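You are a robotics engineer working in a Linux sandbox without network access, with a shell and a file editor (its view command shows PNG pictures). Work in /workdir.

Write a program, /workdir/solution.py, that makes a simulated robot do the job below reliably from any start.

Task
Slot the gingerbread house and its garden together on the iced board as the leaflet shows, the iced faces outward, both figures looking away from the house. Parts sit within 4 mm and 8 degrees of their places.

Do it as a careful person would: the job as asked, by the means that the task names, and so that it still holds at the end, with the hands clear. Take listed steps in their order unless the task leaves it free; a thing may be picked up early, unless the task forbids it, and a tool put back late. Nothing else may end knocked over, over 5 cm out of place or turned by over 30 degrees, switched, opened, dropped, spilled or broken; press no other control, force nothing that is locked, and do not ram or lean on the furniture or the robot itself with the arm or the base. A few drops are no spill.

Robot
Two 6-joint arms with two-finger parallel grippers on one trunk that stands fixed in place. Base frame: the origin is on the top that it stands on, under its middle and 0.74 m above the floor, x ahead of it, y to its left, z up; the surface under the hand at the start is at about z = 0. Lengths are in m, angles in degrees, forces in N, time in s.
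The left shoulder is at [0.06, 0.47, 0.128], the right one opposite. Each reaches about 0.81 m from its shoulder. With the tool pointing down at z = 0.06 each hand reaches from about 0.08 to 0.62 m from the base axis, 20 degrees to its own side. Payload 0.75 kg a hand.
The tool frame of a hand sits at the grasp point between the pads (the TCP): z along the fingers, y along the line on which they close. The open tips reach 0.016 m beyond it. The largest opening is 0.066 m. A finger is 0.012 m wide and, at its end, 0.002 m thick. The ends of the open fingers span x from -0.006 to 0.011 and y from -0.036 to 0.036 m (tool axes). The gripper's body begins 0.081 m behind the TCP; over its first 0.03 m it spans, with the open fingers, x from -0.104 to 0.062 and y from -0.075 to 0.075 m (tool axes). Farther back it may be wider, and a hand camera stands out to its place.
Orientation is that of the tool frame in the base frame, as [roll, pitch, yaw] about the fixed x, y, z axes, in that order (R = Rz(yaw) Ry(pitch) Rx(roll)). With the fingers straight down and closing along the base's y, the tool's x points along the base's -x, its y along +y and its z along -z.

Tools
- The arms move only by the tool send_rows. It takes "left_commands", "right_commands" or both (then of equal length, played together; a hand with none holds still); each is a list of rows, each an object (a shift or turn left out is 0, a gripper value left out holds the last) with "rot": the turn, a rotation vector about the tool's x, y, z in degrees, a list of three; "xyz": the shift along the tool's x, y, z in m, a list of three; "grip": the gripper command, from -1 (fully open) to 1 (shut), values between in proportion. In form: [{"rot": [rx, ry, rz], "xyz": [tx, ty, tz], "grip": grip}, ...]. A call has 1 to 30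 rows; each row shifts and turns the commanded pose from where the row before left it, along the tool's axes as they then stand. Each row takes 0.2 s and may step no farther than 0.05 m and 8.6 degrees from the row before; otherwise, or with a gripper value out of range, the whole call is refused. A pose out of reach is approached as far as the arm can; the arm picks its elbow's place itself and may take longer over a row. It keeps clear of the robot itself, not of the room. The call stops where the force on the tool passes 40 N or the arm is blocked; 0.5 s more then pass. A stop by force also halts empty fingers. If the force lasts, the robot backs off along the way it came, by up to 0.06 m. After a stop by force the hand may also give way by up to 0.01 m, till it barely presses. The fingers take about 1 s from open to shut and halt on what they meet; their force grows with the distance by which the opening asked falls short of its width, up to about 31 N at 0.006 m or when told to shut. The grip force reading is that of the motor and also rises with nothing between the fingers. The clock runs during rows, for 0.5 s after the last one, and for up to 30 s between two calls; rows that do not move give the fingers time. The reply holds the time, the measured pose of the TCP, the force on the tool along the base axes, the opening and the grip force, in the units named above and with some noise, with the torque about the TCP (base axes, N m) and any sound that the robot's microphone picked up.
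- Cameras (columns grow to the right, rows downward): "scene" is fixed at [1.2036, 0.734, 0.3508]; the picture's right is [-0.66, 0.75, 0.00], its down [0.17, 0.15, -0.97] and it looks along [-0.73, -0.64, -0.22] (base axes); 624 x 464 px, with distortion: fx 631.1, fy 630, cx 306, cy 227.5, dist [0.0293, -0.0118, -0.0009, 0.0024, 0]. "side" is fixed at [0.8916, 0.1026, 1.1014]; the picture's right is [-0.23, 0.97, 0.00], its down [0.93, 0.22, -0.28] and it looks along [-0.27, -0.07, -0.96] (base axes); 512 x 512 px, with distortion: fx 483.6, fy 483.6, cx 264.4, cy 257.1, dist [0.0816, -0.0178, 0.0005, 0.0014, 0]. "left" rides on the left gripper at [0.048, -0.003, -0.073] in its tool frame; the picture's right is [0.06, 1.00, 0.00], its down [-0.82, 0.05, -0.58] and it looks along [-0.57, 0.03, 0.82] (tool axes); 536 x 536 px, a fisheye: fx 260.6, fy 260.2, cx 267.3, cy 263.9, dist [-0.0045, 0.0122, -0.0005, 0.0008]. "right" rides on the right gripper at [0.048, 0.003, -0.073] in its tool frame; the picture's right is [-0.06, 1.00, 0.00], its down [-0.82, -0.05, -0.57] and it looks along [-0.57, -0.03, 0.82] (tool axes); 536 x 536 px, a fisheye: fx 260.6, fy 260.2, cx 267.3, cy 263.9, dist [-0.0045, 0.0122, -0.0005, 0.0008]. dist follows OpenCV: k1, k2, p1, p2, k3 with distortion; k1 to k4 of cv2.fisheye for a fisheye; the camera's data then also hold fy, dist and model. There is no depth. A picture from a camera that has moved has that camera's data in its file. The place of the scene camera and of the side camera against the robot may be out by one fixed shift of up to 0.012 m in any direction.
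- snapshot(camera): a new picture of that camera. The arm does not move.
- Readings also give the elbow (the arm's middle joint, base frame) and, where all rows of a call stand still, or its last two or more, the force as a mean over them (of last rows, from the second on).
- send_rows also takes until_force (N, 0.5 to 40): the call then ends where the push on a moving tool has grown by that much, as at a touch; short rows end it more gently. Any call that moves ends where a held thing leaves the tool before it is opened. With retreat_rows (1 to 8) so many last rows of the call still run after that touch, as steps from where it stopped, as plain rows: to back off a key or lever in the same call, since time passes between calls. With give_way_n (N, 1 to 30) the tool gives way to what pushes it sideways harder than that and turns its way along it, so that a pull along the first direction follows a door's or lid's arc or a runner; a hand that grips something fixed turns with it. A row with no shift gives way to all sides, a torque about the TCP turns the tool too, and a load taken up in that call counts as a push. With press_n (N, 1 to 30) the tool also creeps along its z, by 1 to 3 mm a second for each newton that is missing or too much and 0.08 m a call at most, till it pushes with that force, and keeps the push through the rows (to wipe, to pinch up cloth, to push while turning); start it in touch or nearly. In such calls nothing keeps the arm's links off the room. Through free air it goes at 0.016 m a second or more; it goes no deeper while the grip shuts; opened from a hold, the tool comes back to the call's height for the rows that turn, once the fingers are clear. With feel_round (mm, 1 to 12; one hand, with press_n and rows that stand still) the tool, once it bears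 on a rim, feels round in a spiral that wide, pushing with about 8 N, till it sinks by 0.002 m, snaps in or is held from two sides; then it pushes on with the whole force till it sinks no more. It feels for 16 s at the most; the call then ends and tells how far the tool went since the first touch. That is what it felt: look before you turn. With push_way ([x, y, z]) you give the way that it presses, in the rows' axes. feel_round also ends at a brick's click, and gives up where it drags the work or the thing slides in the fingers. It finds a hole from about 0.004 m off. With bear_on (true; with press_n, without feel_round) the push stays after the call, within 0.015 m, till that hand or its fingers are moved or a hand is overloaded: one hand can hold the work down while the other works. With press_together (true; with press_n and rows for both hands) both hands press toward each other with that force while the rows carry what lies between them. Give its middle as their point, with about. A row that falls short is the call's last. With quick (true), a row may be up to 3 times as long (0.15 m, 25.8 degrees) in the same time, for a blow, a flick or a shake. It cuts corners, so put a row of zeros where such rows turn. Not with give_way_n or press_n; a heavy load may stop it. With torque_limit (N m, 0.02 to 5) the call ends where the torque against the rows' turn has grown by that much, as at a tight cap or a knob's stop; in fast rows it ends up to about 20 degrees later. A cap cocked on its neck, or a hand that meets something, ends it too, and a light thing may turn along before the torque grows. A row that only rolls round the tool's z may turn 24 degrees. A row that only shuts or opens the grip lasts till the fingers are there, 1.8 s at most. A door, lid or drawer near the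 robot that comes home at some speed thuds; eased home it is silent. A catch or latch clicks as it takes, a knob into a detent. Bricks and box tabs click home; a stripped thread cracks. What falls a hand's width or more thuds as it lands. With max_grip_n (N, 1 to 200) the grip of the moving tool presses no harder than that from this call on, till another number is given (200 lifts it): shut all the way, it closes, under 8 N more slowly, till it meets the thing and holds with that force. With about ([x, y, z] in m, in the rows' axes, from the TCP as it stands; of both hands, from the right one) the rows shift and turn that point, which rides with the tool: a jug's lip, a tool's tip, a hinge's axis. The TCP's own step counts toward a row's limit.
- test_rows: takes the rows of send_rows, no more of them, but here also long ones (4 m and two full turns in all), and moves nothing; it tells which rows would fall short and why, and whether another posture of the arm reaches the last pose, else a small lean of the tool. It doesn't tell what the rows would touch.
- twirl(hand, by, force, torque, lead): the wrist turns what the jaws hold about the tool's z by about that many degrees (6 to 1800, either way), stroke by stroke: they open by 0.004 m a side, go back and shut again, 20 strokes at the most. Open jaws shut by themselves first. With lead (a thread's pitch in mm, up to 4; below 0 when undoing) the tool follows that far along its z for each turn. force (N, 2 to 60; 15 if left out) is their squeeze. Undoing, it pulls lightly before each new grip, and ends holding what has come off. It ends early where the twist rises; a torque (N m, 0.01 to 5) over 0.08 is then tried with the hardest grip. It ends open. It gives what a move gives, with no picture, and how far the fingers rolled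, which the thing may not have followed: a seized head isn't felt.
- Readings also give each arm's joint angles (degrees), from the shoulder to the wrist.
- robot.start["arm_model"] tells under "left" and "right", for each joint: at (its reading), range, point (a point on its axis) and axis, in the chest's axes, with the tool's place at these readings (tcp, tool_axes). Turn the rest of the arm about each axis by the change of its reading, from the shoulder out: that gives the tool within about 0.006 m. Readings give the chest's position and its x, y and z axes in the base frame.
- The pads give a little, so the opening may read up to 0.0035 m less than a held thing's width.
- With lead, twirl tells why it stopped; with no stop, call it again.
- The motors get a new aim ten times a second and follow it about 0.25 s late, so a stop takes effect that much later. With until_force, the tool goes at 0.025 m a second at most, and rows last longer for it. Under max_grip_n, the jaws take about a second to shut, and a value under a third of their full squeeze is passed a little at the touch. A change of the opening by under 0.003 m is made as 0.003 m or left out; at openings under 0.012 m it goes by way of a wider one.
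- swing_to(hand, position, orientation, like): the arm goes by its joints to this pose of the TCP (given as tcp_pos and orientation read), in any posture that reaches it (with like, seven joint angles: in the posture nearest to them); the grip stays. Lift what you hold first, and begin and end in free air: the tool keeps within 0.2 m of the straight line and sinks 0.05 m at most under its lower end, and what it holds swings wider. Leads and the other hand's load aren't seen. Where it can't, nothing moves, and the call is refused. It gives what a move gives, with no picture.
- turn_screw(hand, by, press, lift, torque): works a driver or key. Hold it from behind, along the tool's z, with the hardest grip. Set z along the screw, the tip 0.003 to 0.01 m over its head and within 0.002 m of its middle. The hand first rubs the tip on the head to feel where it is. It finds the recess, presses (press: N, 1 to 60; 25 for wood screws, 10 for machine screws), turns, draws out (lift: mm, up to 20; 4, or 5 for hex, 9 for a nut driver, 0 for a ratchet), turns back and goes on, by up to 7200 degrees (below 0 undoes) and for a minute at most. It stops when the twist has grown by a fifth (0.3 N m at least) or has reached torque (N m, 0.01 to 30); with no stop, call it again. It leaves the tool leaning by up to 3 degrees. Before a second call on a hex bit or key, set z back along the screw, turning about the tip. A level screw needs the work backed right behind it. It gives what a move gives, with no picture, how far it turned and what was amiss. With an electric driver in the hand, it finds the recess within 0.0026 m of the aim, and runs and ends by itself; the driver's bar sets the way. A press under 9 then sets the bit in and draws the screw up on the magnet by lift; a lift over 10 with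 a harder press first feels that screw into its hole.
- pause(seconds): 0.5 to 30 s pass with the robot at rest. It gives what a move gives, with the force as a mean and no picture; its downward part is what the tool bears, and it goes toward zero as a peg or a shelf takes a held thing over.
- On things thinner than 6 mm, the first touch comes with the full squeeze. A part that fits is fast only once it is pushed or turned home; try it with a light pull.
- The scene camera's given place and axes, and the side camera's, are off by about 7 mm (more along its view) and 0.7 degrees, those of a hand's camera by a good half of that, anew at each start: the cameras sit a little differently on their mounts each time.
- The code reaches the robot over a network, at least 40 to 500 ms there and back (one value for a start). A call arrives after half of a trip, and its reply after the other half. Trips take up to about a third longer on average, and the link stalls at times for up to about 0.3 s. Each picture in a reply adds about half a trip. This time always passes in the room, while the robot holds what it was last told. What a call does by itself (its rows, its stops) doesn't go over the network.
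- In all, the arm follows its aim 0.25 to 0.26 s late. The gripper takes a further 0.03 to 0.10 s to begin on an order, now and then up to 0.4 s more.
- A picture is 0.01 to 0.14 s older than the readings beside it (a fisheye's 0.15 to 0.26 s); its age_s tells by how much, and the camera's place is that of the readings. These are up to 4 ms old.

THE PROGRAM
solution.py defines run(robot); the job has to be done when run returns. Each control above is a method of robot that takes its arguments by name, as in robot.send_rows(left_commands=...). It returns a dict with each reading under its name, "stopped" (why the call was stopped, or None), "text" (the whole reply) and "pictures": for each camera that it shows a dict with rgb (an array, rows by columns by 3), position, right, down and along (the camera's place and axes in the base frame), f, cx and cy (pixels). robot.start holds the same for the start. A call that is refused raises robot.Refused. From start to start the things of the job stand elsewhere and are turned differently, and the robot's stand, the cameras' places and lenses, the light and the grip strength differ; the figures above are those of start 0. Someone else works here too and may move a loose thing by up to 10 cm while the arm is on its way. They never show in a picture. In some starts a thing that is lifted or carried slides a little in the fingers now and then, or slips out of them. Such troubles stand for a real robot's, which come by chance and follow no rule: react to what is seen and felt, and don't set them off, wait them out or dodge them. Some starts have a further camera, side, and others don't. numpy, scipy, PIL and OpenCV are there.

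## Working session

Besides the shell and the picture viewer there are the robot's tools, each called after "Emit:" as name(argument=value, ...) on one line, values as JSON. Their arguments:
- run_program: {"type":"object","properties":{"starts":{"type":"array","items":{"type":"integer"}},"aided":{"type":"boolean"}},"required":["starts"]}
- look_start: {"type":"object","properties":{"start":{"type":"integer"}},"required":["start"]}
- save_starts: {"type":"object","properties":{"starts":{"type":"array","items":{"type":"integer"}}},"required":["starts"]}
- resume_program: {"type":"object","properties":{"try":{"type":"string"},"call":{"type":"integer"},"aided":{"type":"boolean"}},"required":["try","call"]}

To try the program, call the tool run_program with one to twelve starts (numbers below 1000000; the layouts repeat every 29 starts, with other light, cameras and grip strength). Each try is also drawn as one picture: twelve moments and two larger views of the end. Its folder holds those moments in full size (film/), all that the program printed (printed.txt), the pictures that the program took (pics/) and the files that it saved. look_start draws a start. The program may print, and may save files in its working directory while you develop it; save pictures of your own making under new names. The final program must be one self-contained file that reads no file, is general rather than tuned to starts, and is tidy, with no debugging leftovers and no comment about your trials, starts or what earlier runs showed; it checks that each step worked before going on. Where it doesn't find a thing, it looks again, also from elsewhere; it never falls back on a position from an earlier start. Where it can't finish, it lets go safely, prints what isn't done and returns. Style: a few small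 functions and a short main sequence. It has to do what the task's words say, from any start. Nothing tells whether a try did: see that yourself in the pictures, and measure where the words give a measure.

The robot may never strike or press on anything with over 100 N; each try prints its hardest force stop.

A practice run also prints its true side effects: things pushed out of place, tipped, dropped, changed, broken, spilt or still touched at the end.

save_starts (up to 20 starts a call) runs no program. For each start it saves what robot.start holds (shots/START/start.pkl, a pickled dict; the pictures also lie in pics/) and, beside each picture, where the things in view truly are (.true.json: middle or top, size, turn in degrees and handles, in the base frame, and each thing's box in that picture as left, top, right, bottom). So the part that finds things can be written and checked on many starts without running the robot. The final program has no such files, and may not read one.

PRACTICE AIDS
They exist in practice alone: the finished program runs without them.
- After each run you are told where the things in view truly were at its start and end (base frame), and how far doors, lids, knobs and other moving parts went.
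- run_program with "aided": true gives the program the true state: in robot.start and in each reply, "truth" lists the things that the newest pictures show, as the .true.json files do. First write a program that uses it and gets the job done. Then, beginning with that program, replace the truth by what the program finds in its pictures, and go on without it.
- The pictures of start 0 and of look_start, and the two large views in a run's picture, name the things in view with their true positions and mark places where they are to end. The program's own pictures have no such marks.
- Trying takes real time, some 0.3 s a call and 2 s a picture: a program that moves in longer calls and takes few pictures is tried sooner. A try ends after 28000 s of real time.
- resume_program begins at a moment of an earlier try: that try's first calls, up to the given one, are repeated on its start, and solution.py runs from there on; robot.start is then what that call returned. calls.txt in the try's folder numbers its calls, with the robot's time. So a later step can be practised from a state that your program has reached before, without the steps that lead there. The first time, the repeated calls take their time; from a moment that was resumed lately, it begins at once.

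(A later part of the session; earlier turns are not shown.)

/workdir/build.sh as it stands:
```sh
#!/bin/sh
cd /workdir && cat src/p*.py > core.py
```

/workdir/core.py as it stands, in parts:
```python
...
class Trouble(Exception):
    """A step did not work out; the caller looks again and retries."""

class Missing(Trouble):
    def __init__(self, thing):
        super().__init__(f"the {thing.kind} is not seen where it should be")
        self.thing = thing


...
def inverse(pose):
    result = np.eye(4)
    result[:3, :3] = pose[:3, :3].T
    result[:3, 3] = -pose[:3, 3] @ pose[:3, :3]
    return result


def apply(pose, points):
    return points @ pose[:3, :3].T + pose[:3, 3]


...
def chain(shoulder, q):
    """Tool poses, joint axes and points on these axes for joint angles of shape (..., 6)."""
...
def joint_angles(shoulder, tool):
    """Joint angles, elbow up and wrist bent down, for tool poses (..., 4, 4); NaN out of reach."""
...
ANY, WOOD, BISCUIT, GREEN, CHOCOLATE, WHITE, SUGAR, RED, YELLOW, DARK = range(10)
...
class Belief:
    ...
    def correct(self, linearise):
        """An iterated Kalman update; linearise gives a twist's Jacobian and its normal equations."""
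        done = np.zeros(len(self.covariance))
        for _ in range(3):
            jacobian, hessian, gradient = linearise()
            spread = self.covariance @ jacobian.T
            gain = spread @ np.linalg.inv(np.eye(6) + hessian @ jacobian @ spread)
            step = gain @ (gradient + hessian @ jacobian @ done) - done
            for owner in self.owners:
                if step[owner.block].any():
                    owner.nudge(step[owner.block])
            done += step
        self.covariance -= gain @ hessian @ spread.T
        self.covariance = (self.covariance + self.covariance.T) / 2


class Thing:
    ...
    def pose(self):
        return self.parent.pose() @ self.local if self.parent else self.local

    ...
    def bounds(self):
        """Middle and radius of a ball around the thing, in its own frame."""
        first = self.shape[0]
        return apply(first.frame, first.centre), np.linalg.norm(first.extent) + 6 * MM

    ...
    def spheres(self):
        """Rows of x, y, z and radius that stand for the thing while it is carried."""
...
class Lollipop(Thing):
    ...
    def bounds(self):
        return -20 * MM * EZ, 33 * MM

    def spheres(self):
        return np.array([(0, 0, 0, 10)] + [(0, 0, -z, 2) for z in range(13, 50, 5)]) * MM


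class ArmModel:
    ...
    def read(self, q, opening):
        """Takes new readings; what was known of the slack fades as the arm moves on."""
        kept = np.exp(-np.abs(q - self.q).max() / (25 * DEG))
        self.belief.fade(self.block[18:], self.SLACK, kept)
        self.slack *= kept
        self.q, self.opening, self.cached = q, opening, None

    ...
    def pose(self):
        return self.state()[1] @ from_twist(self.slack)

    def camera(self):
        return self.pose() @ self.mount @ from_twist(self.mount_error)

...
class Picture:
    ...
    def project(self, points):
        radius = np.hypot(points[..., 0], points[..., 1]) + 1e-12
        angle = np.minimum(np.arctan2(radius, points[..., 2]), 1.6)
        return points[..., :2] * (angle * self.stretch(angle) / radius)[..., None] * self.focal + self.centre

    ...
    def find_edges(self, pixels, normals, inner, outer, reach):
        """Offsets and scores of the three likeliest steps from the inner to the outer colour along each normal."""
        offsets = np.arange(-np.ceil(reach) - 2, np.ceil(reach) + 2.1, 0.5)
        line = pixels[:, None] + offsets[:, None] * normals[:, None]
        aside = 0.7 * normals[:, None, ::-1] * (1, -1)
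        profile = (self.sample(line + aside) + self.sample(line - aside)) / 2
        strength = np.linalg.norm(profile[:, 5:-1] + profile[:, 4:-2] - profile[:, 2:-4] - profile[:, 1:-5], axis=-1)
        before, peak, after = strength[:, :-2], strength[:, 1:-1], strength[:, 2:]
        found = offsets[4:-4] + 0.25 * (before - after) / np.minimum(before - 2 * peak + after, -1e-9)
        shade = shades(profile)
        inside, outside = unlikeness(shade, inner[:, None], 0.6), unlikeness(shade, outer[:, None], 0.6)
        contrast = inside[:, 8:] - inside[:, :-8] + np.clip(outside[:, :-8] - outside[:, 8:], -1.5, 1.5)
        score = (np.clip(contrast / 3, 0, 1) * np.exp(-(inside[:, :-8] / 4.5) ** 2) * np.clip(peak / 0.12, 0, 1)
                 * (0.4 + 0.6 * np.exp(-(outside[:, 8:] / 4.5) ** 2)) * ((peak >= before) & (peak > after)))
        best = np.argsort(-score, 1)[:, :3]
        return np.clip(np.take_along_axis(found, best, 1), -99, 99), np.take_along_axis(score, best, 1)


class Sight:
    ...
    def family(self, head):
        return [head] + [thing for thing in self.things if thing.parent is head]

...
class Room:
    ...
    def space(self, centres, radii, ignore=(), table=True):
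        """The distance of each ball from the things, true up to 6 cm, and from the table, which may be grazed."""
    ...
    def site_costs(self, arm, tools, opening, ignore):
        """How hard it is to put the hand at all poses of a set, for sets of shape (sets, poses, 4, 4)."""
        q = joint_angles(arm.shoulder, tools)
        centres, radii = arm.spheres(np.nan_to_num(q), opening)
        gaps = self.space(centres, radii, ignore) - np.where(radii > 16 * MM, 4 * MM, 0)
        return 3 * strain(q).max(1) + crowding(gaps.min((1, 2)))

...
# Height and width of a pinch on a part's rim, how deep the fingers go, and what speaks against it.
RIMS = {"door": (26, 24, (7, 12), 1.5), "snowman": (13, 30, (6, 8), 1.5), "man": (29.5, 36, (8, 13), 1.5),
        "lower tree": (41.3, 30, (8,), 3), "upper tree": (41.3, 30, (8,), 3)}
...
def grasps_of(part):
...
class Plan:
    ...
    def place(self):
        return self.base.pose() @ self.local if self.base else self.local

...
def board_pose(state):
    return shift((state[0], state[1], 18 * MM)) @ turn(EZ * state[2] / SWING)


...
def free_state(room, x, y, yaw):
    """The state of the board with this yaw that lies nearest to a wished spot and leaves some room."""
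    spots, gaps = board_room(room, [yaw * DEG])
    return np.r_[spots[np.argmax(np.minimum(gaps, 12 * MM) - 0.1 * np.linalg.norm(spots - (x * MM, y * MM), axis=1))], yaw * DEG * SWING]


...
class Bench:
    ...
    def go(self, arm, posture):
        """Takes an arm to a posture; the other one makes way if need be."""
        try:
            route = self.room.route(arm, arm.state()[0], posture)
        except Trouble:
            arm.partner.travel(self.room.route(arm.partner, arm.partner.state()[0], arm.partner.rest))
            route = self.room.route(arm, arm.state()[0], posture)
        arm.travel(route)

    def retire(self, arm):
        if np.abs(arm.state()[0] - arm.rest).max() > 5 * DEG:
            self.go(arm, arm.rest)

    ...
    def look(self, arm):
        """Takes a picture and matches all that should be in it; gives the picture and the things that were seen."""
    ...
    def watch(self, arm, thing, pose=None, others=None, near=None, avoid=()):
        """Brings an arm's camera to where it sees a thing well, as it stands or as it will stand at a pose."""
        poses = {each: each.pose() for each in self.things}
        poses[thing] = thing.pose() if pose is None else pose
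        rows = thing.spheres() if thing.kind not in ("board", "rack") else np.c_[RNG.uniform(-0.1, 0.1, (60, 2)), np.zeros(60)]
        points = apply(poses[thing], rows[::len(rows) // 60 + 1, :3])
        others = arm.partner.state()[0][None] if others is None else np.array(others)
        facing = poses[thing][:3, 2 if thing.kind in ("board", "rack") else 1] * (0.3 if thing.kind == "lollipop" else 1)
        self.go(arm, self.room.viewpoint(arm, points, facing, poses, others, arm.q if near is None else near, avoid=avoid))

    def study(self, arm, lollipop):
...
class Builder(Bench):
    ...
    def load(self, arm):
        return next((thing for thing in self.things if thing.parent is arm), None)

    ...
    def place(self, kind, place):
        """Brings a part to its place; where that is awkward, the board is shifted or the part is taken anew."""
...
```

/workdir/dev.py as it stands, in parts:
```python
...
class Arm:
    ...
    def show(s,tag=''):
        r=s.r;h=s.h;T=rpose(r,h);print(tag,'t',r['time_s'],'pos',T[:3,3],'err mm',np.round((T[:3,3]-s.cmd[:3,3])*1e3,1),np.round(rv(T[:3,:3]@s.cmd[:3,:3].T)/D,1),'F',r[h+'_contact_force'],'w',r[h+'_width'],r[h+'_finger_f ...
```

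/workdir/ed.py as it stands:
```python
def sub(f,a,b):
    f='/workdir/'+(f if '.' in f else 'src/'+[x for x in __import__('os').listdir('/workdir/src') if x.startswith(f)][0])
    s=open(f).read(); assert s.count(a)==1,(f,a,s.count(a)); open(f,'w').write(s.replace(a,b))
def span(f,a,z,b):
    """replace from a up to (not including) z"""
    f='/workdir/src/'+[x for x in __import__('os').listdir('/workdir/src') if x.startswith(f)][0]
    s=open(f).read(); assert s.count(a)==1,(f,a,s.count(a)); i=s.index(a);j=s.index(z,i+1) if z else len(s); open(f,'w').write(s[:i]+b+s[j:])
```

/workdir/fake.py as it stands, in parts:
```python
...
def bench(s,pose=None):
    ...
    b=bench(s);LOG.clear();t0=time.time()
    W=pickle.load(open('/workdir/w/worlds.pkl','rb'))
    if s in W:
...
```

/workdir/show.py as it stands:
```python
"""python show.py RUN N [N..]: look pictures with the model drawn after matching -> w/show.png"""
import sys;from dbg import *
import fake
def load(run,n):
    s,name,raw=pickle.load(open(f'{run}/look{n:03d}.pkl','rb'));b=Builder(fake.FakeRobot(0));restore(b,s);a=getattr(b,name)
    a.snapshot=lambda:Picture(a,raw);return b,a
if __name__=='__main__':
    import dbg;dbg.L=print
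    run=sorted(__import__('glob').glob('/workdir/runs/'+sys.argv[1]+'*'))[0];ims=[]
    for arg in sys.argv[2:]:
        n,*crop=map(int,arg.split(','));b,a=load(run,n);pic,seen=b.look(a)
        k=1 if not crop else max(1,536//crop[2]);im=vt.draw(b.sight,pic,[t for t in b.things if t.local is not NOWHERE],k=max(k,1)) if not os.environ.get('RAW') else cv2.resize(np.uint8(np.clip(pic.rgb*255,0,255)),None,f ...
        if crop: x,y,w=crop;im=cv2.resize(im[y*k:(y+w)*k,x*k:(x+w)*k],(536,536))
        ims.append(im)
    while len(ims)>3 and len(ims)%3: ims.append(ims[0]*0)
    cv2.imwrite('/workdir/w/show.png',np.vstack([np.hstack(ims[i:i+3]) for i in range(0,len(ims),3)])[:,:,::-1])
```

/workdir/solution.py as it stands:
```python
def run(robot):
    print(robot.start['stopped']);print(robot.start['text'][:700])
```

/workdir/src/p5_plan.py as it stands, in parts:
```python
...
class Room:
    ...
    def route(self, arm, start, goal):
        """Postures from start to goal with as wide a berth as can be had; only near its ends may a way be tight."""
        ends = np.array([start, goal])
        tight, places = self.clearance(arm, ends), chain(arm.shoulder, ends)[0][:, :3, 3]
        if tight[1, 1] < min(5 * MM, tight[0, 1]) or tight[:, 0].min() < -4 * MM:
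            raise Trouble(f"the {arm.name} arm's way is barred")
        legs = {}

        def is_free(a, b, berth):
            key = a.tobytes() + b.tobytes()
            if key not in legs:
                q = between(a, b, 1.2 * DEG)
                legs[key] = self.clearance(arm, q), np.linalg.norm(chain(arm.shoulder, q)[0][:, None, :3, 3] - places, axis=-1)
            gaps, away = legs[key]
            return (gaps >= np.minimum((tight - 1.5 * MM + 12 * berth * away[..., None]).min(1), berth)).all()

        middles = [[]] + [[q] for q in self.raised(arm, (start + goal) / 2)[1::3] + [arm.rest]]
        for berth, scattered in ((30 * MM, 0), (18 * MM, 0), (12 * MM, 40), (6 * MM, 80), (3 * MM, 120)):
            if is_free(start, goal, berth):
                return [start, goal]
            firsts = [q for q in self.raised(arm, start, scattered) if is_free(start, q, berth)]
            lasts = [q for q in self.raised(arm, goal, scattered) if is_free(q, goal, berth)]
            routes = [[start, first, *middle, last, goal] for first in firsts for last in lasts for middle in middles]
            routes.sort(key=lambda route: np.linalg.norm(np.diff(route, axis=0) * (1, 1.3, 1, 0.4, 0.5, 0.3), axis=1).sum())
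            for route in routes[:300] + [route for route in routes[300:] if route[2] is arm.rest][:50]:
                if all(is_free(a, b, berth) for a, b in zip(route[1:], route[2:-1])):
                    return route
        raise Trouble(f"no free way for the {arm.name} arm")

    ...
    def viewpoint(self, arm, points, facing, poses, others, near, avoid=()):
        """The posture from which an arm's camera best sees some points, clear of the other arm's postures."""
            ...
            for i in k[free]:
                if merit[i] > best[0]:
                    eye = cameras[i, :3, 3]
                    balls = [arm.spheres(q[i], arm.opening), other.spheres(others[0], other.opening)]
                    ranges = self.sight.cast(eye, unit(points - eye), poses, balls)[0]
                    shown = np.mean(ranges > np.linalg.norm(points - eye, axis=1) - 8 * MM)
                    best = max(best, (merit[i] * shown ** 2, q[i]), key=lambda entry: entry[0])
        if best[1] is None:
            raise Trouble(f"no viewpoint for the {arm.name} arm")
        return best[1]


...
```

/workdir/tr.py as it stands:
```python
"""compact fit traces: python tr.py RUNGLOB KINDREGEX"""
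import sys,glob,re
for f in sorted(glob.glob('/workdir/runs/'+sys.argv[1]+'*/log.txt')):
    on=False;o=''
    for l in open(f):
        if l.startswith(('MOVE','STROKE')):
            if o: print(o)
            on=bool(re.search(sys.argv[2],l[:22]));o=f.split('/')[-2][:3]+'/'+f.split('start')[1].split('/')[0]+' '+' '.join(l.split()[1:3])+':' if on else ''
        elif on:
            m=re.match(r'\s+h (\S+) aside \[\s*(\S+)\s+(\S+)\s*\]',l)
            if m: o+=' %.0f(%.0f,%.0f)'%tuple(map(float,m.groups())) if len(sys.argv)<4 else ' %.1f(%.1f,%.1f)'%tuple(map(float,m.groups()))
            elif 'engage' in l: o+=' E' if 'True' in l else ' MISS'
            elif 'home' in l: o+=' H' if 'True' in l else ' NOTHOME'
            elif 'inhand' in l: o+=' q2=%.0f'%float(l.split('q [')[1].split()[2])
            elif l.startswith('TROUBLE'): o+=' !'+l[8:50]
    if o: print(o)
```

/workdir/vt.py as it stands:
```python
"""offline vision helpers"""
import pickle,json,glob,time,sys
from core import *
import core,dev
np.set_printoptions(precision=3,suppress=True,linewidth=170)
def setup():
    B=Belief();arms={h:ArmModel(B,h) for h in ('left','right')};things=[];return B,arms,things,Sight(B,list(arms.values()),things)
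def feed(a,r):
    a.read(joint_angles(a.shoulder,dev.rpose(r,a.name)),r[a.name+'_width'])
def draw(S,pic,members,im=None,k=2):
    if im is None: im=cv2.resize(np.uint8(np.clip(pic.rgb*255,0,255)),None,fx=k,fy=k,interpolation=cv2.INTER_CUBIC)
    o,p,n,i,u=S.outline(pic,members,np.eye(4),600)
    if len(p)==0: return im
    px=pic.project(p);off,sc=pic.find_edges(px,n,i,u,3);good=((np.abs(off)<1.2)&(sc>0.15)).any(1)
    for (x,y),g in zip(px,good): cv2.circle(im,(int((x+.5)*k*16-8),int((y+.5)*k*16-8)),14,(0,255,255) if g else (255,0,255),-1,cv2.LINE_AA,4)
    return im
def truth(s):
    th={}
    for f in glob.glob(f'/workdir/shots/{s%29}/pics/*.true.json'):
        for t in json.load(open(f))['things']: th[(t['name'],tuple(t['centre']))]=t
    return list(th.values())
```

```bash
cd /workdir && python - <<'E'
from ed import *
sub('p1','''class Missing(Trouble):''','''class Barred(Trouble):
    """No free way was found; nothing has moved."""


class Missing(Trouble):''')
s=open('src/p5_plan.py').read()
for k in ('''f"the {arm.name} arm's way is barred"''','''f"no free way for the {arm.name} arm"''','''f"no viewpoint for the {arm.name} arm"'''):
    assert 'Trouble('+k in s;s=s.replace('Trouble('+k,'Barred('+k)
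open('src/p5_plan.py','w').write(s)
sub('p7','''        except Trouble:
            arm.partner.travel''','''        except Barred:
            arm.partner.travel''')
sub('p7','''        self.go(arm, self.room.viewpoint(arm, points, facing, poses, others, arm.q if near is None else near, avoid=avoid))
''','''        for _ in range(3):
            posture = self.room.viewpoint(arm, points, facing, poses, others, arm.q if near is None else near, avoid)
            try:
                return self.go(arm, posture)
            except Barred:
                avoid = [*avoid, (chain(arm.shoulder, posture)[0] @ arm.mount)[:3, 3]]
        raise Barred(f"no way to a view of the {thing.kind}")
''')
sub('p8','''        except Trouble:
            self.retire(arm.partner)''','''        except Barred:
            self.retire(arm.partner)''')
E
./build.sh; cp runs/027_start3/solution.py solution.py; sed -i 's/b.go(a,a.rest)/b.retire(a)/' solution.py; cp solution.py sol_res.py
```

```text
(no output)
```

Emit:
resume_program(try="025_start3", call=713)

```text
start 3: the program ran to its end; ended at 2123 s after 483 calls; force stops 0; side effects: none; picture: runs/029_start3/film.png
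truly, at the start (base frame, m): iced house board middle [0.473, 0.002, 0.009], turned 165.0 degrees; chocolate door middle [0.546, -0.223, 0.035], turned 90.0 degrees; door gable middle [0.38, -0.333, 0.058], turned 90.0 degrees; window gable middle [0.325, -0.333, 0.058], turned 90.0 degrees; gingerbread man middle [0.559, 0.274, 0.04], turned 82.0 degrees; sugar snowman middle [0.568, 0.343, 0.038], turned 82.0 degrees; gingerbread wall middle [0.435, -0.333, 0.043], turned 90.0 degrees; lower tree half middle [0.436, -0.218, 0.042], turned 90.0 degrees; upper tree half middle [0.381, -0.218, 0.047], turned 90.0 degrees; gingerbread fence middle [0.492, 0.303, 0.031], turned 82.0 degrees; gingerbread wall middle [0.49, -0.333, 0.043], turned 90.0 degrees; lower tree half middle [0.491, -0.218, 0.042], turned 90.0 degrees; upper tree half middle [0.326, -0.218, 0.047], turned 90.0 degrees; gingerbread fence middle [0.505, 0.402, 0.031], turned 82.0 degrees; gingerbread roof middle [0.42, 0.328, 0.05], turned 82.0 degrees; red lollipop middle [0.301, 0.259, 0.007], turned -173.0 degrees
truly, at the end (base frame, m): iced house board middle [0.446, 0.059, 0.009], turned -121.0 degrees; door gable middle [0.434, 0.065, 0.068], turned -121.0 degrees; window gable middle [0.506, 0.021, 0.068], turned 59.0 degrees; gingerbread man middle [0.412, 0.122, 0.038], turned -122.0 degrees; sugar snowman middle [0.374, 0.06, 0.036], turned -122.0 degrees; gingerbread wall middle [0.493, 0.079, 0.041], turned 149.0 degrees; lower tree half middle [0.553, 0.119, 0.04], turned -121.0 degrees; upper tree half middle [0.552, 0.119, 0.057], turned 149.0 degrees; gingerbread fence middle [0.419, 0.186, 0.029], turned -122.0 degrees; gingerbread wall middle [0.449, 0.007, 0.041], turned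 -31.0 degrees; lower tree half middle [0.44, -0.065, 0.04], turned -121.0 degrees; upper tree half middle [0.44, -0.065, 0.057], turned 149.0 degrees; gingerbread fence middle [0.32, 0.024, 0.029], turned -122.0 degrees; gingerbread roof middle [0.45, 0.013, 0.091], turned -31.0 degrees; red lollipop middle [0.483, 0.165, 0.036], turned 54.0 degrees; gingerbread roof middle [0.488, 0.074, 0.091], turned 149.0 degrees
the snowman is not seen where it should be
the snowman is not seen where it should be
the snowman is not seen where it should be
lo S lo sn sn ma fe1 fe | calls 483 looks 85 real 699 cpu 85
```

```bash
cd /workdir; grep -v -e '^      ' runs/029_start3/log.txt | cut -c1-170 | sed -n 16,140p
```

```text
   inhand [-2.5 0.2 2.6 | 0.8 1.2 0.9] q [-37.3  27.3  82.1 -29.7  63.8 -73.3]
    engage 12 [0. 0.] True
    home True
   release w 16.9
   look 12 r board:93/186 leafle:100/61 lollip:80/80 lollip:91/118
   look 13 l board:89/147 leafle:94/67 rack:96/176 lollip:98/53
DONE lollipop misses 0 seen at [0.0 0.3 -0.2 | 0.2 -0.3 0.2]
   look 14 l board:94/176 leafle:70/54 !rack:77/18 lollip:97/103
   look 15 l board:97/34 leafle:70/51 rack:88/302 lollip:99/118
   look 16 l !leafle:34/47 lollip:99/100
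STUDY [293.1 277.9   9.6] axis [-0.2, 0.97, 0.15]
STROKE (455,-4,133) to [445.  65. 240.] n 25 call 85
   look 17 l board:96/91 rack:100/34
   grip board w 15.6 err [0.6 0.2 0.4 | 0.1 0.1 -0.1] q [-41.3  40.7  66.6   3.5  70.6   7.6]
   look 18 l board:70/70
   look 19 l board:65/64 rack:100/64
   look 20 l board:63/66 lollip:100/36
   look 21 l board:42/71 leafle:97/48 rack:98/118
   look 22 l board:43/69 leafle:92/26 rack:71/245
   look 23 l board:44/69 leafle:90/22 rack:82/50
   look 24 l board:45/68 leafle:95/23 rack:92/28
   look 25 l board:43/66 leafle:95/23
   look 26 l board:53/65 leafle:80/25 rack:84/200
   release w 15.6
   look 27 l board:63/83 leafle:73/30 rack:77/289
   stroke end (445,59,239)
MOVE lollipop left cost 2.0 width 20 lean 58 tip 11 grasp at [  5.2 -10.3   6.7] board (445,59,239) call 130 t 226
   look 28 l board:92/41 leafle:72/66 rack:96/160 lollip:98/116
   look 29 l board:77/86 leafle:82/58 rack:86/354 lollip:99/102
   grip lollipop w 18.4 err [-0.1 -4.2 -0.5 | 0.4 -0.2 -0.1] q [-27.1  -1.8 140.5 -35.8  31.3   1. ]
   look 30 r board:78/157 leafle:93/30 rack:90/362 lollip:92/96
   look 31 l board:85/49 rack:96/128 lollip:100/67
   inhand [1.3 -0.1 2.0 | -3.2 2.5 -0.7] q [-57.   20.8 117.1 104.4  48.1 -40.4]
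    engage 12 [0. 0.] True
    home True
   release w 17.7
   look 32 r board:80/149 leafle:100/23 rack:91/358 lollip:93/86
   look 33 l board:76/147 rack:96/65 lollip:96/85
DONE lollipop misses 0 seen at [-2.5 3.0 0.1 | -2.1 -3.1 0.2]
MOVE snowman left cost 1.9 width 30 lean 8 tip 11 grasp at [-0.  -4.3 22.5] board (444,59,238) call 168 t 271
   look 34 l board:100/99 rack:87/390
   look 35 l board:98/62 rack:91/335
   grip snowman w 27.7 err [0.3 0.3 2.7 | -0.2 0.5 -0.1] q [-15.2  45.2  56.2   2.9  84.4  -5.6]
   look 36 r board:68/146 leafle:82/74 rack:97/92 snowma:62/69
   look 37 l board:66/257 leafle:100/50 !snowma:46/62
   inhand [-0.9 0.1 -3.1 | -0.1 -1.6 -0.3] q [-57.6  22.3  92.7  14.   46.3 150. ]
    engage 10 [0. 0.] True
    home False
   look 38 r board:68/149 leafle:95/70 rack:95/103 snowma:96/33
   look 39 l board:59/166 leafle:97/41 !snowma:30/70
    review h 8.6 [ 1.  -2.7] inhand [-2.7 0.2 -3.7 | 0.8 2.4 -0.6]
   look 40 r board:66/151 leafle:86/74 rack:92/104 snowma:84/50
   look 41 l board:64/249 leafle:100/45 snowma:52/75
    review h 21.6 [1.9 0. ] inhand [-1.7 0.3 -3.2 | 0.2 7.6 -1.0]
    engage 10 [0. 0.] True
    home False
   look 42 r board:65/149 leafle:95/73 rack:98/117 !snowma:6/15
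   look 43 l !board:45/153 leafle:92/52 !snowma:6/32
TROUBLE the snowman is not seen where it should be call 230 inspect <review <fit <carry_out <place <build
MOVE snowman left cost 0.4 width 26 lean 0 tip 11 grasp at [-0.2 -2.6 19.3] board (444,59,239) call 231 t 366
   look 44 r board:71/249 leafle:100/40 rack:94/305 snowma:64/25
   look 45 l board:100/37 rack:90/140 snowma:79/69
   inhand [-2.4 0.0 -0.6 | 0.9 4.9 0.7] q [-21.6  18.   97.3   0.9  72.9 -10.3]
    engage 10 [0. 0.] True
    home False
   look 46 r board:75/264 leafle:100/41 rack:98/303
   look 47 l board:100/24 rack:87/140 !snowma:45/73
TROUBLE the snowman is not seen where it should be call 250 inspect <review <fit <carry_out <place <build
MOVE snowman left cost 0.9 width 25 lean 5 tip 11 grasp at [-0.2 -0.2 18.5] board (444,59,239) call 251 t 397
   look 48 r board:79/128 leafle:100/48 rack:96/150 !snowma:47/38
   look 49 l board:100/28 rack:90/131 !snowma:61/71
TROUBLE the snowman is not seen where it should be call 259 inspect <bring <carry_out <place <build
MOVE snowman left cost 0.9 width 25 lean 5 tip 11 grasp at [-0.2 -0.2 18.5] board (444,59,239) call 259 t 413
   look 50 r board:78/273 rack:97/276 snowma:82/28
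   look 51 l board:100/33 rack:97/119 snowma:57/80
   inhand [-1.0 0.3 -5.5 | 0.7 12.4 1.8] q [-22.8  14.6 102.1   3.   66.7 -12.9]
    engage 10 [0. 0.] True
    home False
   look 52 r board:78/274 rack:96/276
   look 53 l board:87/24 rack:98/103 snowma:76/64
    review h 3.5 [0.1 0.1] inhand [-1.6 0.1 -4.9 | -0.5 14.2 1.4]
   release w 25.3
   look 54 r board:78/275 rack:96/297 snowma:68/45
   look 55 l board:100/30 rack:94/267 snowma:80/75
DONE snowman misses 0 seen at [0.1 0.2 -1.6 | 0.0 -0.1 -0.8]
MOVE snowman left cost 1.8 width 30 lean 15 tip 11 grasp at [-0.  -5.5 21.9] board (444,59,238) call 285 t 444
   look 56 l board:71/88 rack:87/424
   look 57 l board:100/30 rack:95/309
   grip snowman w 27.7 err [-0.2 -0.2 -0.4 | 0.3 -0.1 0.1] q [-21.4  23.4  95.4   0.1  73.3 -10.6]
   look 58 r board:72/150 leafle:80/87 rack:94/107 snowma:52/88
   look 59 l board:74/236 leafle:100/42 !snowma:37/61
   inhand [0.0 0.1 1.7 | -0.7 -0.9 -0.0] q [-59.2  19.4  99.5  21.5  37.2 141.9]
    engage 10 [0. 0.] True
    home False
   look 60 r board:72/151 leafle:90/85 rack:88/107 snowma:76/42
   look 61 l board:66/277 leafle:100/36 !snowma:46/50
    review h 3.6 [ 0.  -3.2] inhand [-2.1 0.2 0.8 | 0.7 4.9 0.0]
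   release w 27.7
   look 62 r board:71/151 leafle:85/78 rack:95/108 !snowma:22/71
   look 63 l board:65/258 leafle:100/81 snowma:63/55
DONE snowman misses 0 seen at [0.5 -1.4 -0.2 | -2.0 0.1 0.2]
MOVE man left cost 1.5 width 6 lean 23 tip 11 grasp at [-6.  0. 50.] board (444,59,239) call 336 t 506
   look 64 l board:93/31 rack:96/217
   look 65 l board:84/69 rack:95/255
   grip man w 4.6 err [0.2 -0.3 -0.9 | -0.3 -0.3 -0.1] q [-31.4  45.9  51.5  24.4  88.5  67. ]
   look 66 r board:74/157 leafle:100/91 rack:88/113 man:100/93
   look 67 l board:79/164 leafle:100/63 man:100/24
   inhand [-0.4 0.1 1.0 | 0.1 -0.0 -0.1] q [-37.2  18.5  93.9 -21.5  55.7 -80.2]
    engage 10 [0. 0.] True
    home True
   release w 4.6
   look 68 r board:73/159 leafle:100/93 man:82/74
   look 69 l board:73/133 leafle:100/69 rack:97/37 man:100/58
DONE man misses 0 seen at [-1.5 0.3 -0.5 | -0.3 0.6 -0.8]
MOVE fence left cost 0.0 width 6 lean 0 tip -11 grasp at [ 4.  0. 23.] board (444,59,239) call 379 t 554
   look 70 l rack:97/252
   look 71 l rack:98/143
   grip fence w 4.6 err [-0.7 -0.3 1.0 | -0.3 -0.2 -0.2] q [ -9.7  24.4  92.3   3.7  61.5 -90.5]
   look 72 r board:66/112 leafle:96/81 fence:95/108
   look 73 l board:80/258 leafle:84/46 fence:100/47
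   inhand [1.1 0.1 -1.4 | 0.2 0.1 -0.1] q [-59.8  44.6  52.3  -1.2  91.   63.4]
    engage 10 [0. 0.] False
   look 74 r board:61/104 leafle:96/101 fence:97/85
   look 75 l board:87/222 leafle:80/46 fence:100/44
    review h 10.0 [-8.2 11.2] inhand [0.8 0.2 -1.3 | 0.4 0.5 -0.2]
```

View /workdir/runs/029_start3/film.png

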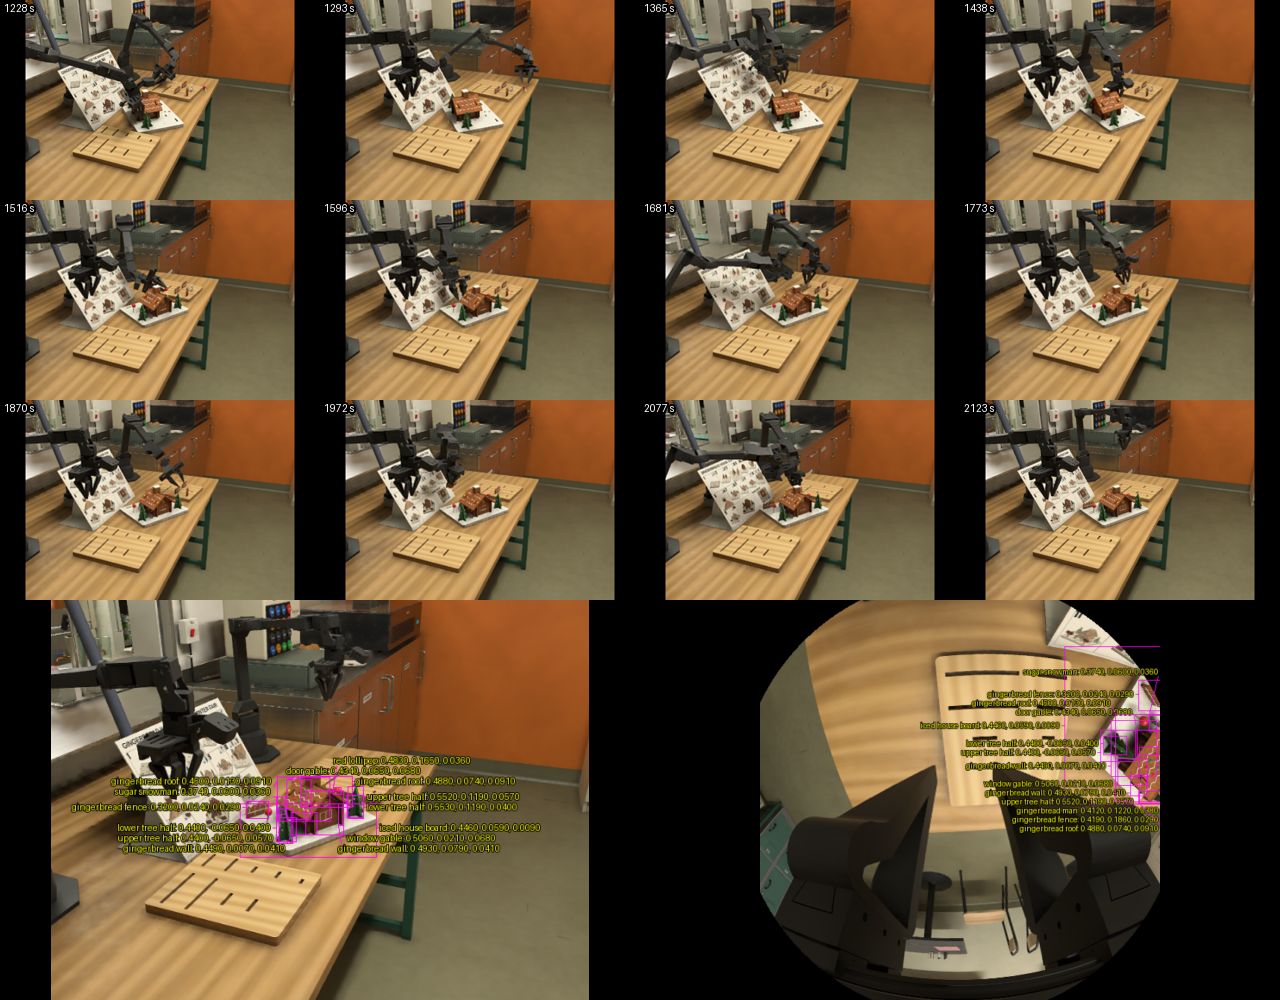

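```bash
cd /workdir && cp core.py w/core_safe1.py; cat > showt.py <<'E'
"""python showt.py RUN KIND N..: crops around a thing, model drawn -> w/show.png"""
import sys,glob;from show import *
import dbg;dbg.L=print
run=sorted(glob.glob('/workdir/runs/'+sys.argv[1]+'*'))[0];ims=[];W=400
for n in map(int,sys.argv[3:]):
    b,a=load(run,n);ts=[t for t in b.things if t.kind==sys.argv[2]]
    t=([t for t in ts if t.parent in b.arms] or [t for t in ts if t.parent is None] or ts)[0]
    pic,seen=b.look(a);m,r=t.bounds();p=apply(inverse(a.camera())@t.pose(),m)
    x,y=pic.project(p).astype(int);w=int(min(200,1.25*r*260/np.linalg.norm(p)));k=max(1,round(W/2/w))
    x,y=np.clip((x,y),w,536-w)
    im=vt.draw(b.sight,pic,[t]+b.sight.family(b.board)[:1],k=k) if not os.environ.get('RAW') else cv2.resize(np.uint8(np.clip(pic.rgb*255,0,255)),None,fx=k,fy=k,interpolation=cv2.INTER_CUBIC)
    ims.append(cv2.resize(im[(y-w)*k:(y+w)*k,(x-w)*k:(x+w)*k],(W,W)))
while len(ims)>4 and len(ims)%4: ims.append(ims[0]*0)
cv2.imwrite('/workdir/w/show.png',np.vstack([np.hstack(ims[i:i+4]) for i in range(0,len(ims),4)])[:,:,::-1])
E
python showt.py 029 snowman 36 37 38 39 42 43 62 63; python tr.py '029*' snowman | cut -c1-200
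```

```text
   look 0 r board:68/146 leafle:82/74 rack:97/92 snowma:62/70
   look 0 l board:66/257 leafle:100/50 !snowma:46/62
   look 0 r board:68/149 leafle:95/70 rack:94/103 snowma:96/33
   look 0 l board:60/165 leafle:97/41 !snowma:28/71
   look 0 r board:65/149 leafle:95/73 rack:98/117 !snowma:6/15
   look 0 l !board:45/153 leafle:92/52 !snowma:6/32
   look 0 r board:71/151 leafle:85/78 rack:95/108 !snowma:22/72
   look 0 l board:65/258 leafle:100/81 snowma:65/55Traceback (most recent call last):
  File "/workdir/tr.py", line 14, in <module>
    elif 'inhand' in l: o+=' q2=%.0f'%float(l.split('q [')[1].split()[2])
                                            ~~~~~~~~~~~~~~^^^
IndexError: list index out of range
```

View /workdir/w/show.png

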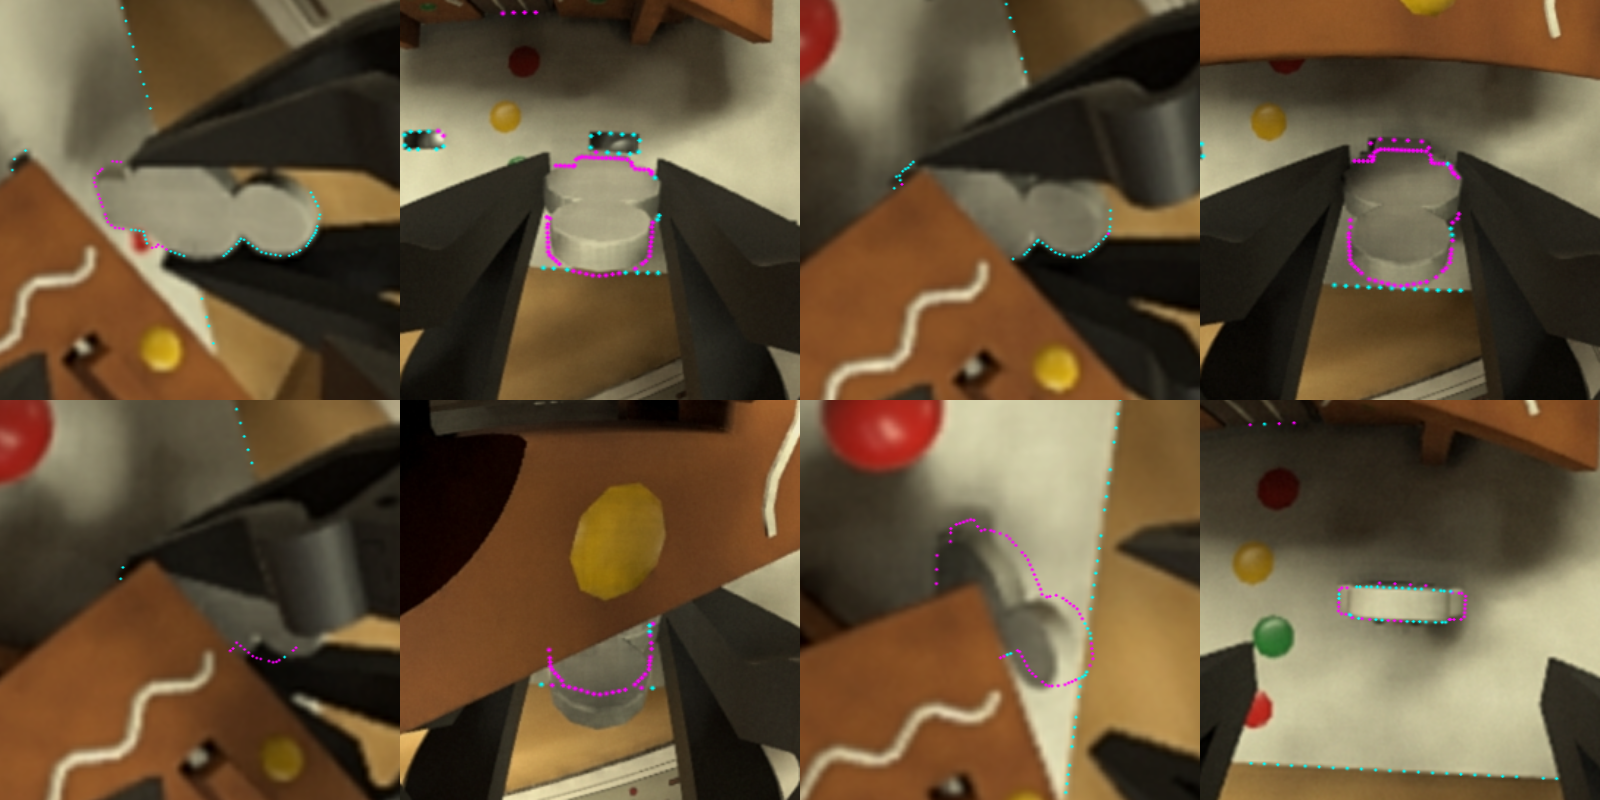

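```bash
cd /workdir && cat > t26.py <<'E'
from fake import *
s=int(sys.argv[1]);b=bench(s);W=pickle.load(open('/workdir/w/worlds.pkl','rb'))
for t,(k,p,l) in zip(b.things,W[s]['things']): t.local=l
for kind,local in STEPS[:14]:
    [p for p in b.things if p.kind==kind and p.parent is not b.board][0].put(b.board,local,SEATED)
for kind,local in STEPS[14:16]:
    part=[p for p in b.things if p.kind==kind][0];G=grasps_of(part)[0];J=JOINTS[kind];g=G.poses
    lean=np.round(np.arctan2(g[:,0,2],-g[:,2,2])/DEG,1);U=np.unique(lean)[::1];op=.013
    print(kind,'lean    ',' '.join('%4d'%u for u in U))
    def row(c): return ' '.join('%4.1f'%c[lean==u].min() if np.isfinite(c[lean==u].min()) else '   .' for u in U)
    for nm,pose in [('rack',part.pose())]+[('slot%d %d'%(i,y),b.racks[b.left].pose()@l@at(yaw=y)) for i,l in enumerate(RACK_SLOTS['left'][kind][:1]) for y in (0,180)]:
        t=pose@g;print('%-15s'%nm,row(b.room.site_costs(b.left,np.stack([t,t@BACK],1),op,(part,))+G.costs))
    for arm,yaws in ((b.left,range(105,301,15)),(b.right,range(255,400,20))) if kind=='snowman' else ():
      for yaw in yaws:
        st=free_state(b.room,400,90*arm.side,yaw);b.board.local=board_pose(st);place=b.board.pose()@local
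        c=np.min([b.room.site_costs(arm,np.stack([place@g,place@g@BACK,J.pose(place,J.top/2,tip)@g,J.pose(place,J.top+HOVER,tip)@g],1),op,(part,)) for tip in (11,-11)],0)+G.costs
        print('%s %3d %4d %4d'%(arm.name[0],yaw,st[0]/MM,st[1]/MM),row(c))
E
python t26.py 3
```

```text
snowman lean      -75  -67  -60  -52  -45  -37  -30  -22  -15   -7    0    7   15   22   30   37   45   52   60   67   75
rack               .  1.3  0.7  0.4  0.3  0.2  0.1  0.1  0.1  0.0  0.0  0.0  0.1  0.1  0.1  0.2  0.4  1.0  2.6  6.6    .
slot0 0            .  1.3  0.7  0.4  0.3  0.2  0.1  0.1  0.1  0.0  0.0  0.0  0.1  0.1  0.1  0.2  0.3  0.4  0.6  0.8  2.0
slot0 180        2.0  0.8  0.6  0.4  0.3  0.2  0.1  0.1  0.1  0.0  0.0  0.0  0.1  0.1  0.1  0.2  0.3  0.4  0.7  1.3    .
l 105  420   65    .    .  2.5  2.1  1.8  1.6  1.8  2.0  2.6    .    .    .    .    .    .    .    .    .    .    .    .
l 120  445   60    .    .  2.6  2.6  2.3  1.6  1.8  2.0  2.8    .    .    .    .    .    .    .    .    .    .    .    .
l 135  455   65    .    .    .    .    .  2.7  1.8  2.2    .    .    .    .    .    .    .    .    .    .    .    .    .
l 150  455   80    .    .    .    .    .  3.7  1.8  2.2    .    .    .    .    .    .    .    .    .    .    .    .    .
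l 165  445   90    .    .  5.0  3.1  4.7  3.8  2.1  2.0  3.4    .    .    .    .    .    .    .    .    .    .    .    .
l 180  425   90    .    .    .    .  1.8  1.6  1.8  2.0  2.6    .    .    .    .    .    .    .    .    .    .    .    .
l 195  445   80    .    .    .  2.1  1.8  1.6  1.8  2.0  2.6    .    .    .    .    .    .    .    .    .    .    .    .
l 210  455   65    .    .    .  2.1  1.8  1.6  1.8  2.0  2.6    .    .    .    .    .    .    .    .    .    .    .    .
l 225  455   60    .    .    .    .  1.8  1.6  1.8  2.0  2.6    .    .    .    .    .    .    .    .    .    .    .    .
l 240  445   65    .    .    .    .    .    .  2.2  2.1  2.6    .    .    .    .    .    .    .    .    .    .    .    .
l 255  425   85    .    .    .    .    .    .    .  2.6  2.6    .    .    .    .    .    .    .    .    .    .    .    .
l 270  400   90    .    .    .    .    .    .    .    .  2.8    .    .    .    .    .    .    .    .    .    .    .    .
l 285  420   65    .    .    .    .    .    .    .    .    .    .    .    .    .    .    .    .    .    .    .    .    .
l 300  445   60    .    .    .    .    .    .    .    .    .    .    .    .    .    .    .    .    .    .    .    .    .
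r 255  425   -9    .    .    .    .    .  3.4  1.8  2.2    .    .    .    .    .    .    .    .    .    .    .    .    .
r 275  405  -19    .    .  2.5  2.1  1.8  1.6  1.8  2.0  2.6    .    .    .    .    .    .    .    .    .    .    .    .
r 295  440    0    .    .  2.5  2.1  1.8  1.6  1.8  2.0  2.6    .    .    .    .    .    .    .    .    .    .    .    .
r 315  455    5    .    .  3.4  2.4  1.9  1.7  1.9  2.2  2.7    .    .    .    .    .    .    .    .    .    .    .    .
r 335  455  -14    .    .    .    .    .    .    .    .    .    .    .    .    .    .    .    .    .    .    .    .    .
r 355  430  -44    .    .    .    .    .    .    .    .    .    .    .    .    .    .    .    .    .    .    .    .    .
r 375  445  -29    .    .    .    .    .    .    .    .    .    .    .    .    .    .    .    .    .    .    .    .    .
r 395  455   -4    .    .    .    .    .    .    .    .    .    .    .    .    .    .    .    .    .    .    .    .    .
man lean      -75  -67  -60  -52  -45  -37  -30  -22  -15   -7    0    7   15   22   30   37   45   52   60   67   75
rack             3.3  1.6  1.1  0.5  0.3  0.2  0.1  0.1  0.0  0.0  0.0  0.0  0.0  0.1  0.5  1.2  3.9    .    .    .    .
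slot0 0          3.0  1.0  0.6  0.4  0.3  0.2  0.1  0.1  0.0  0.0  0.0  0.0  0.0  0.1  0.1  0.2  0.3  0.4  0.6  0.7    .
slot0 180          .  0.7  0.6  0.4  0.3  0.2  0.1  0.1  0.0  0.0  0.0  0.0  0.0  0.1  0.1  0.2  0.3  0.4  0.6  1.0  3.0
```

```bash
cd /workdir && cat > t27.py <<'E'
from fake import *
s=3;b=bench(s);W=pickle.load(open('/workdir/w/worlds.pkl','rb'))
for t,(k,p,l) in zip(b.things,W[s]['things']): t.local=l
for kind,local in STEPS[:14]:
    [p for p in b.things if p.kind==kind and p.parent is not b.board][0].put(b.board,local,SEATED)
b.board.local=board_pose(free_state(b.room,400,90,205));arm=b.left
for kind,local in STEPS[14:16]:
    part=[p for p in b.things if p.kind==kind][0];G=grasps_of(part)[0];J=JOINTS[kind];g=G.poses;place=b.board.pose()@local
    lean=np.round(np.arctan2(g[:,0,2],-g[:,2,2])/DEG,1)
    for u in np.unique(lean):
      for tip in (11,-11,0):
        k=np.flatnonzero(lean==u);T=np.stack([place@g[k],place@g[k]@BACK,J.pose(place,J.top/2,tip)@g[k],J.pose(place,J.top+HOVER,tip)@g[k]],1)
        c=b.room.site_costs(arm,T,.013,(part,))+G.costs[k];i=c.argmin()
        if np.isfinite(c[i]) and c[i]<2.2 and tip:
            cen,rad=arm.spheres(joint_angles(arm.shoulder,T[i]),.013);gaps=b.room.space(cen,rad,(part,));n=gaps.argmin(1)
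            print(kind,u,tip,'%.1f'%c[i],'gcost %.1f'%G.costs[k[i]],g[k[i]][:3,3]/MM,'gaps',gaps.min(1)/MM,'sphere',(HAND_SPHERES[n[0]]/MM).round(),(apply(inverse(b.board.pose()),cen[0,n[0]])/MM).round())
E
python t27.py
```

```text
snowman -52.5 11 2.1 gcost 1.7 [ 9.  0. 47.] gaps [ 3.291  8.598 10.923 15.526] sphere [ 12. -12. -31.  12.] [ 77. -43.  57.]
snowman -45.0 11 1.8 gcost 1.4 [ 6.  0. 47.] gaps [ 3.428 18.743 17.164 20.038] sphere [ 11. -10. -22.  10.] [ 65. -45.  55.]
snowman -37.5 11 1.6 gcost 1.0 [ 3.  0. 47.] gaps [ 2.646 18.186 17.575 20.279] sphere [ -8. -12. -31.  12.] [ 52. -43.  76.]
snowman -30.0 11 1.8 gcost 1.1 [ 9.  0. 44.] gaps [ 2.268 18.081 17.147 21.102] sphere [ 12.  12. -31.  12.] [ 50. -43.  77.]
snowman -22.5 11 2.0 gcost 1.7 [12.  0. 47.] gaps [ 3.459 19.106 20.317 22.879] sphere [ 12.  12. -31.  12.] [ 49. -43.  80.]
man 15.0 11 1.8 gcost 1.4 [-9.  0. 53.] gaps [ 3.297 19.198 21.399 24.053] sphere [ 12. -12. -31.  12.] [-42. -43.  86.]
man 22.5 11 1.7 gcost 0.8 [-6.  0. 50.] gaps [ 2.406 18.361 20.48  23.003] sphere [ 12. -12. -31.  12.] [-43. -43.  83.]
```

```bash
cd /workdir && python - <<'E'
from ed import *
sub('p4','''        score = (np.clip(contrast / 3, 0, 1)''','''        contrast[(inner == SUGAR) & (outer == WHITE)] = 2
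        score = (np.clip(contrast / 3, 0, 1)''')
sub('p5','''RIMS = {"door": (26, 24, (7, 12), 1.5), "snowman": (13, 30, (6, 8), 1.5), "man": (29.5, 36, (8, 13), 1.5),''','''RIMS = {"door": (26, 24, (7, 12), 3), "snowman": (13, 30, (6, 8), 4), "man": (29.5, 36, (8, 13), 3),''')
E
./build.sh; python showt.py 029 snowman 36 37 39 41 59 61 62 63; cp w/show.png w/show1.png; python show.py 029 66,100,100,268 68,100,100,268 69 22 75 82
```

```text
   look 0 r board:71/146 leafle:82/74 rack:97/92 snowma:98/69
   look 0 l board:68/257 leafle:100/50 snowma:87/63
   look 0 l board:62/169 leafle:97/41 snowma:60/70
   look 0 l board:66/243 leafle:100/45 snowma:97/75
   look 0 l board:77/240 leafle:100/42 snowma:89/59
   look 0 l board:71/278 leafle:100/36 snowma:86/53
   look 0 r board:72/151 leafle:85/78 rack:95/108 snowma:88/71
   look 0 l board:69/258 leafle:100/81 snowma:91/57
   look 0 r board:78/157 leafle:100/92 rack:88/113 man:100/93
   look 0 r board:74/159 leafle:100/93 man:81/75
   look 0 l board:82/127 leafle:100/69 rack:100/38 man:100/58
   look 0 l board:60/69 leafle:88/27 rack:71/245
   look 0 l board:89/222 leafle:80/46 fence:100/43
   look 0 r board:66/199 leafle:93/64 fence:95/81
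```

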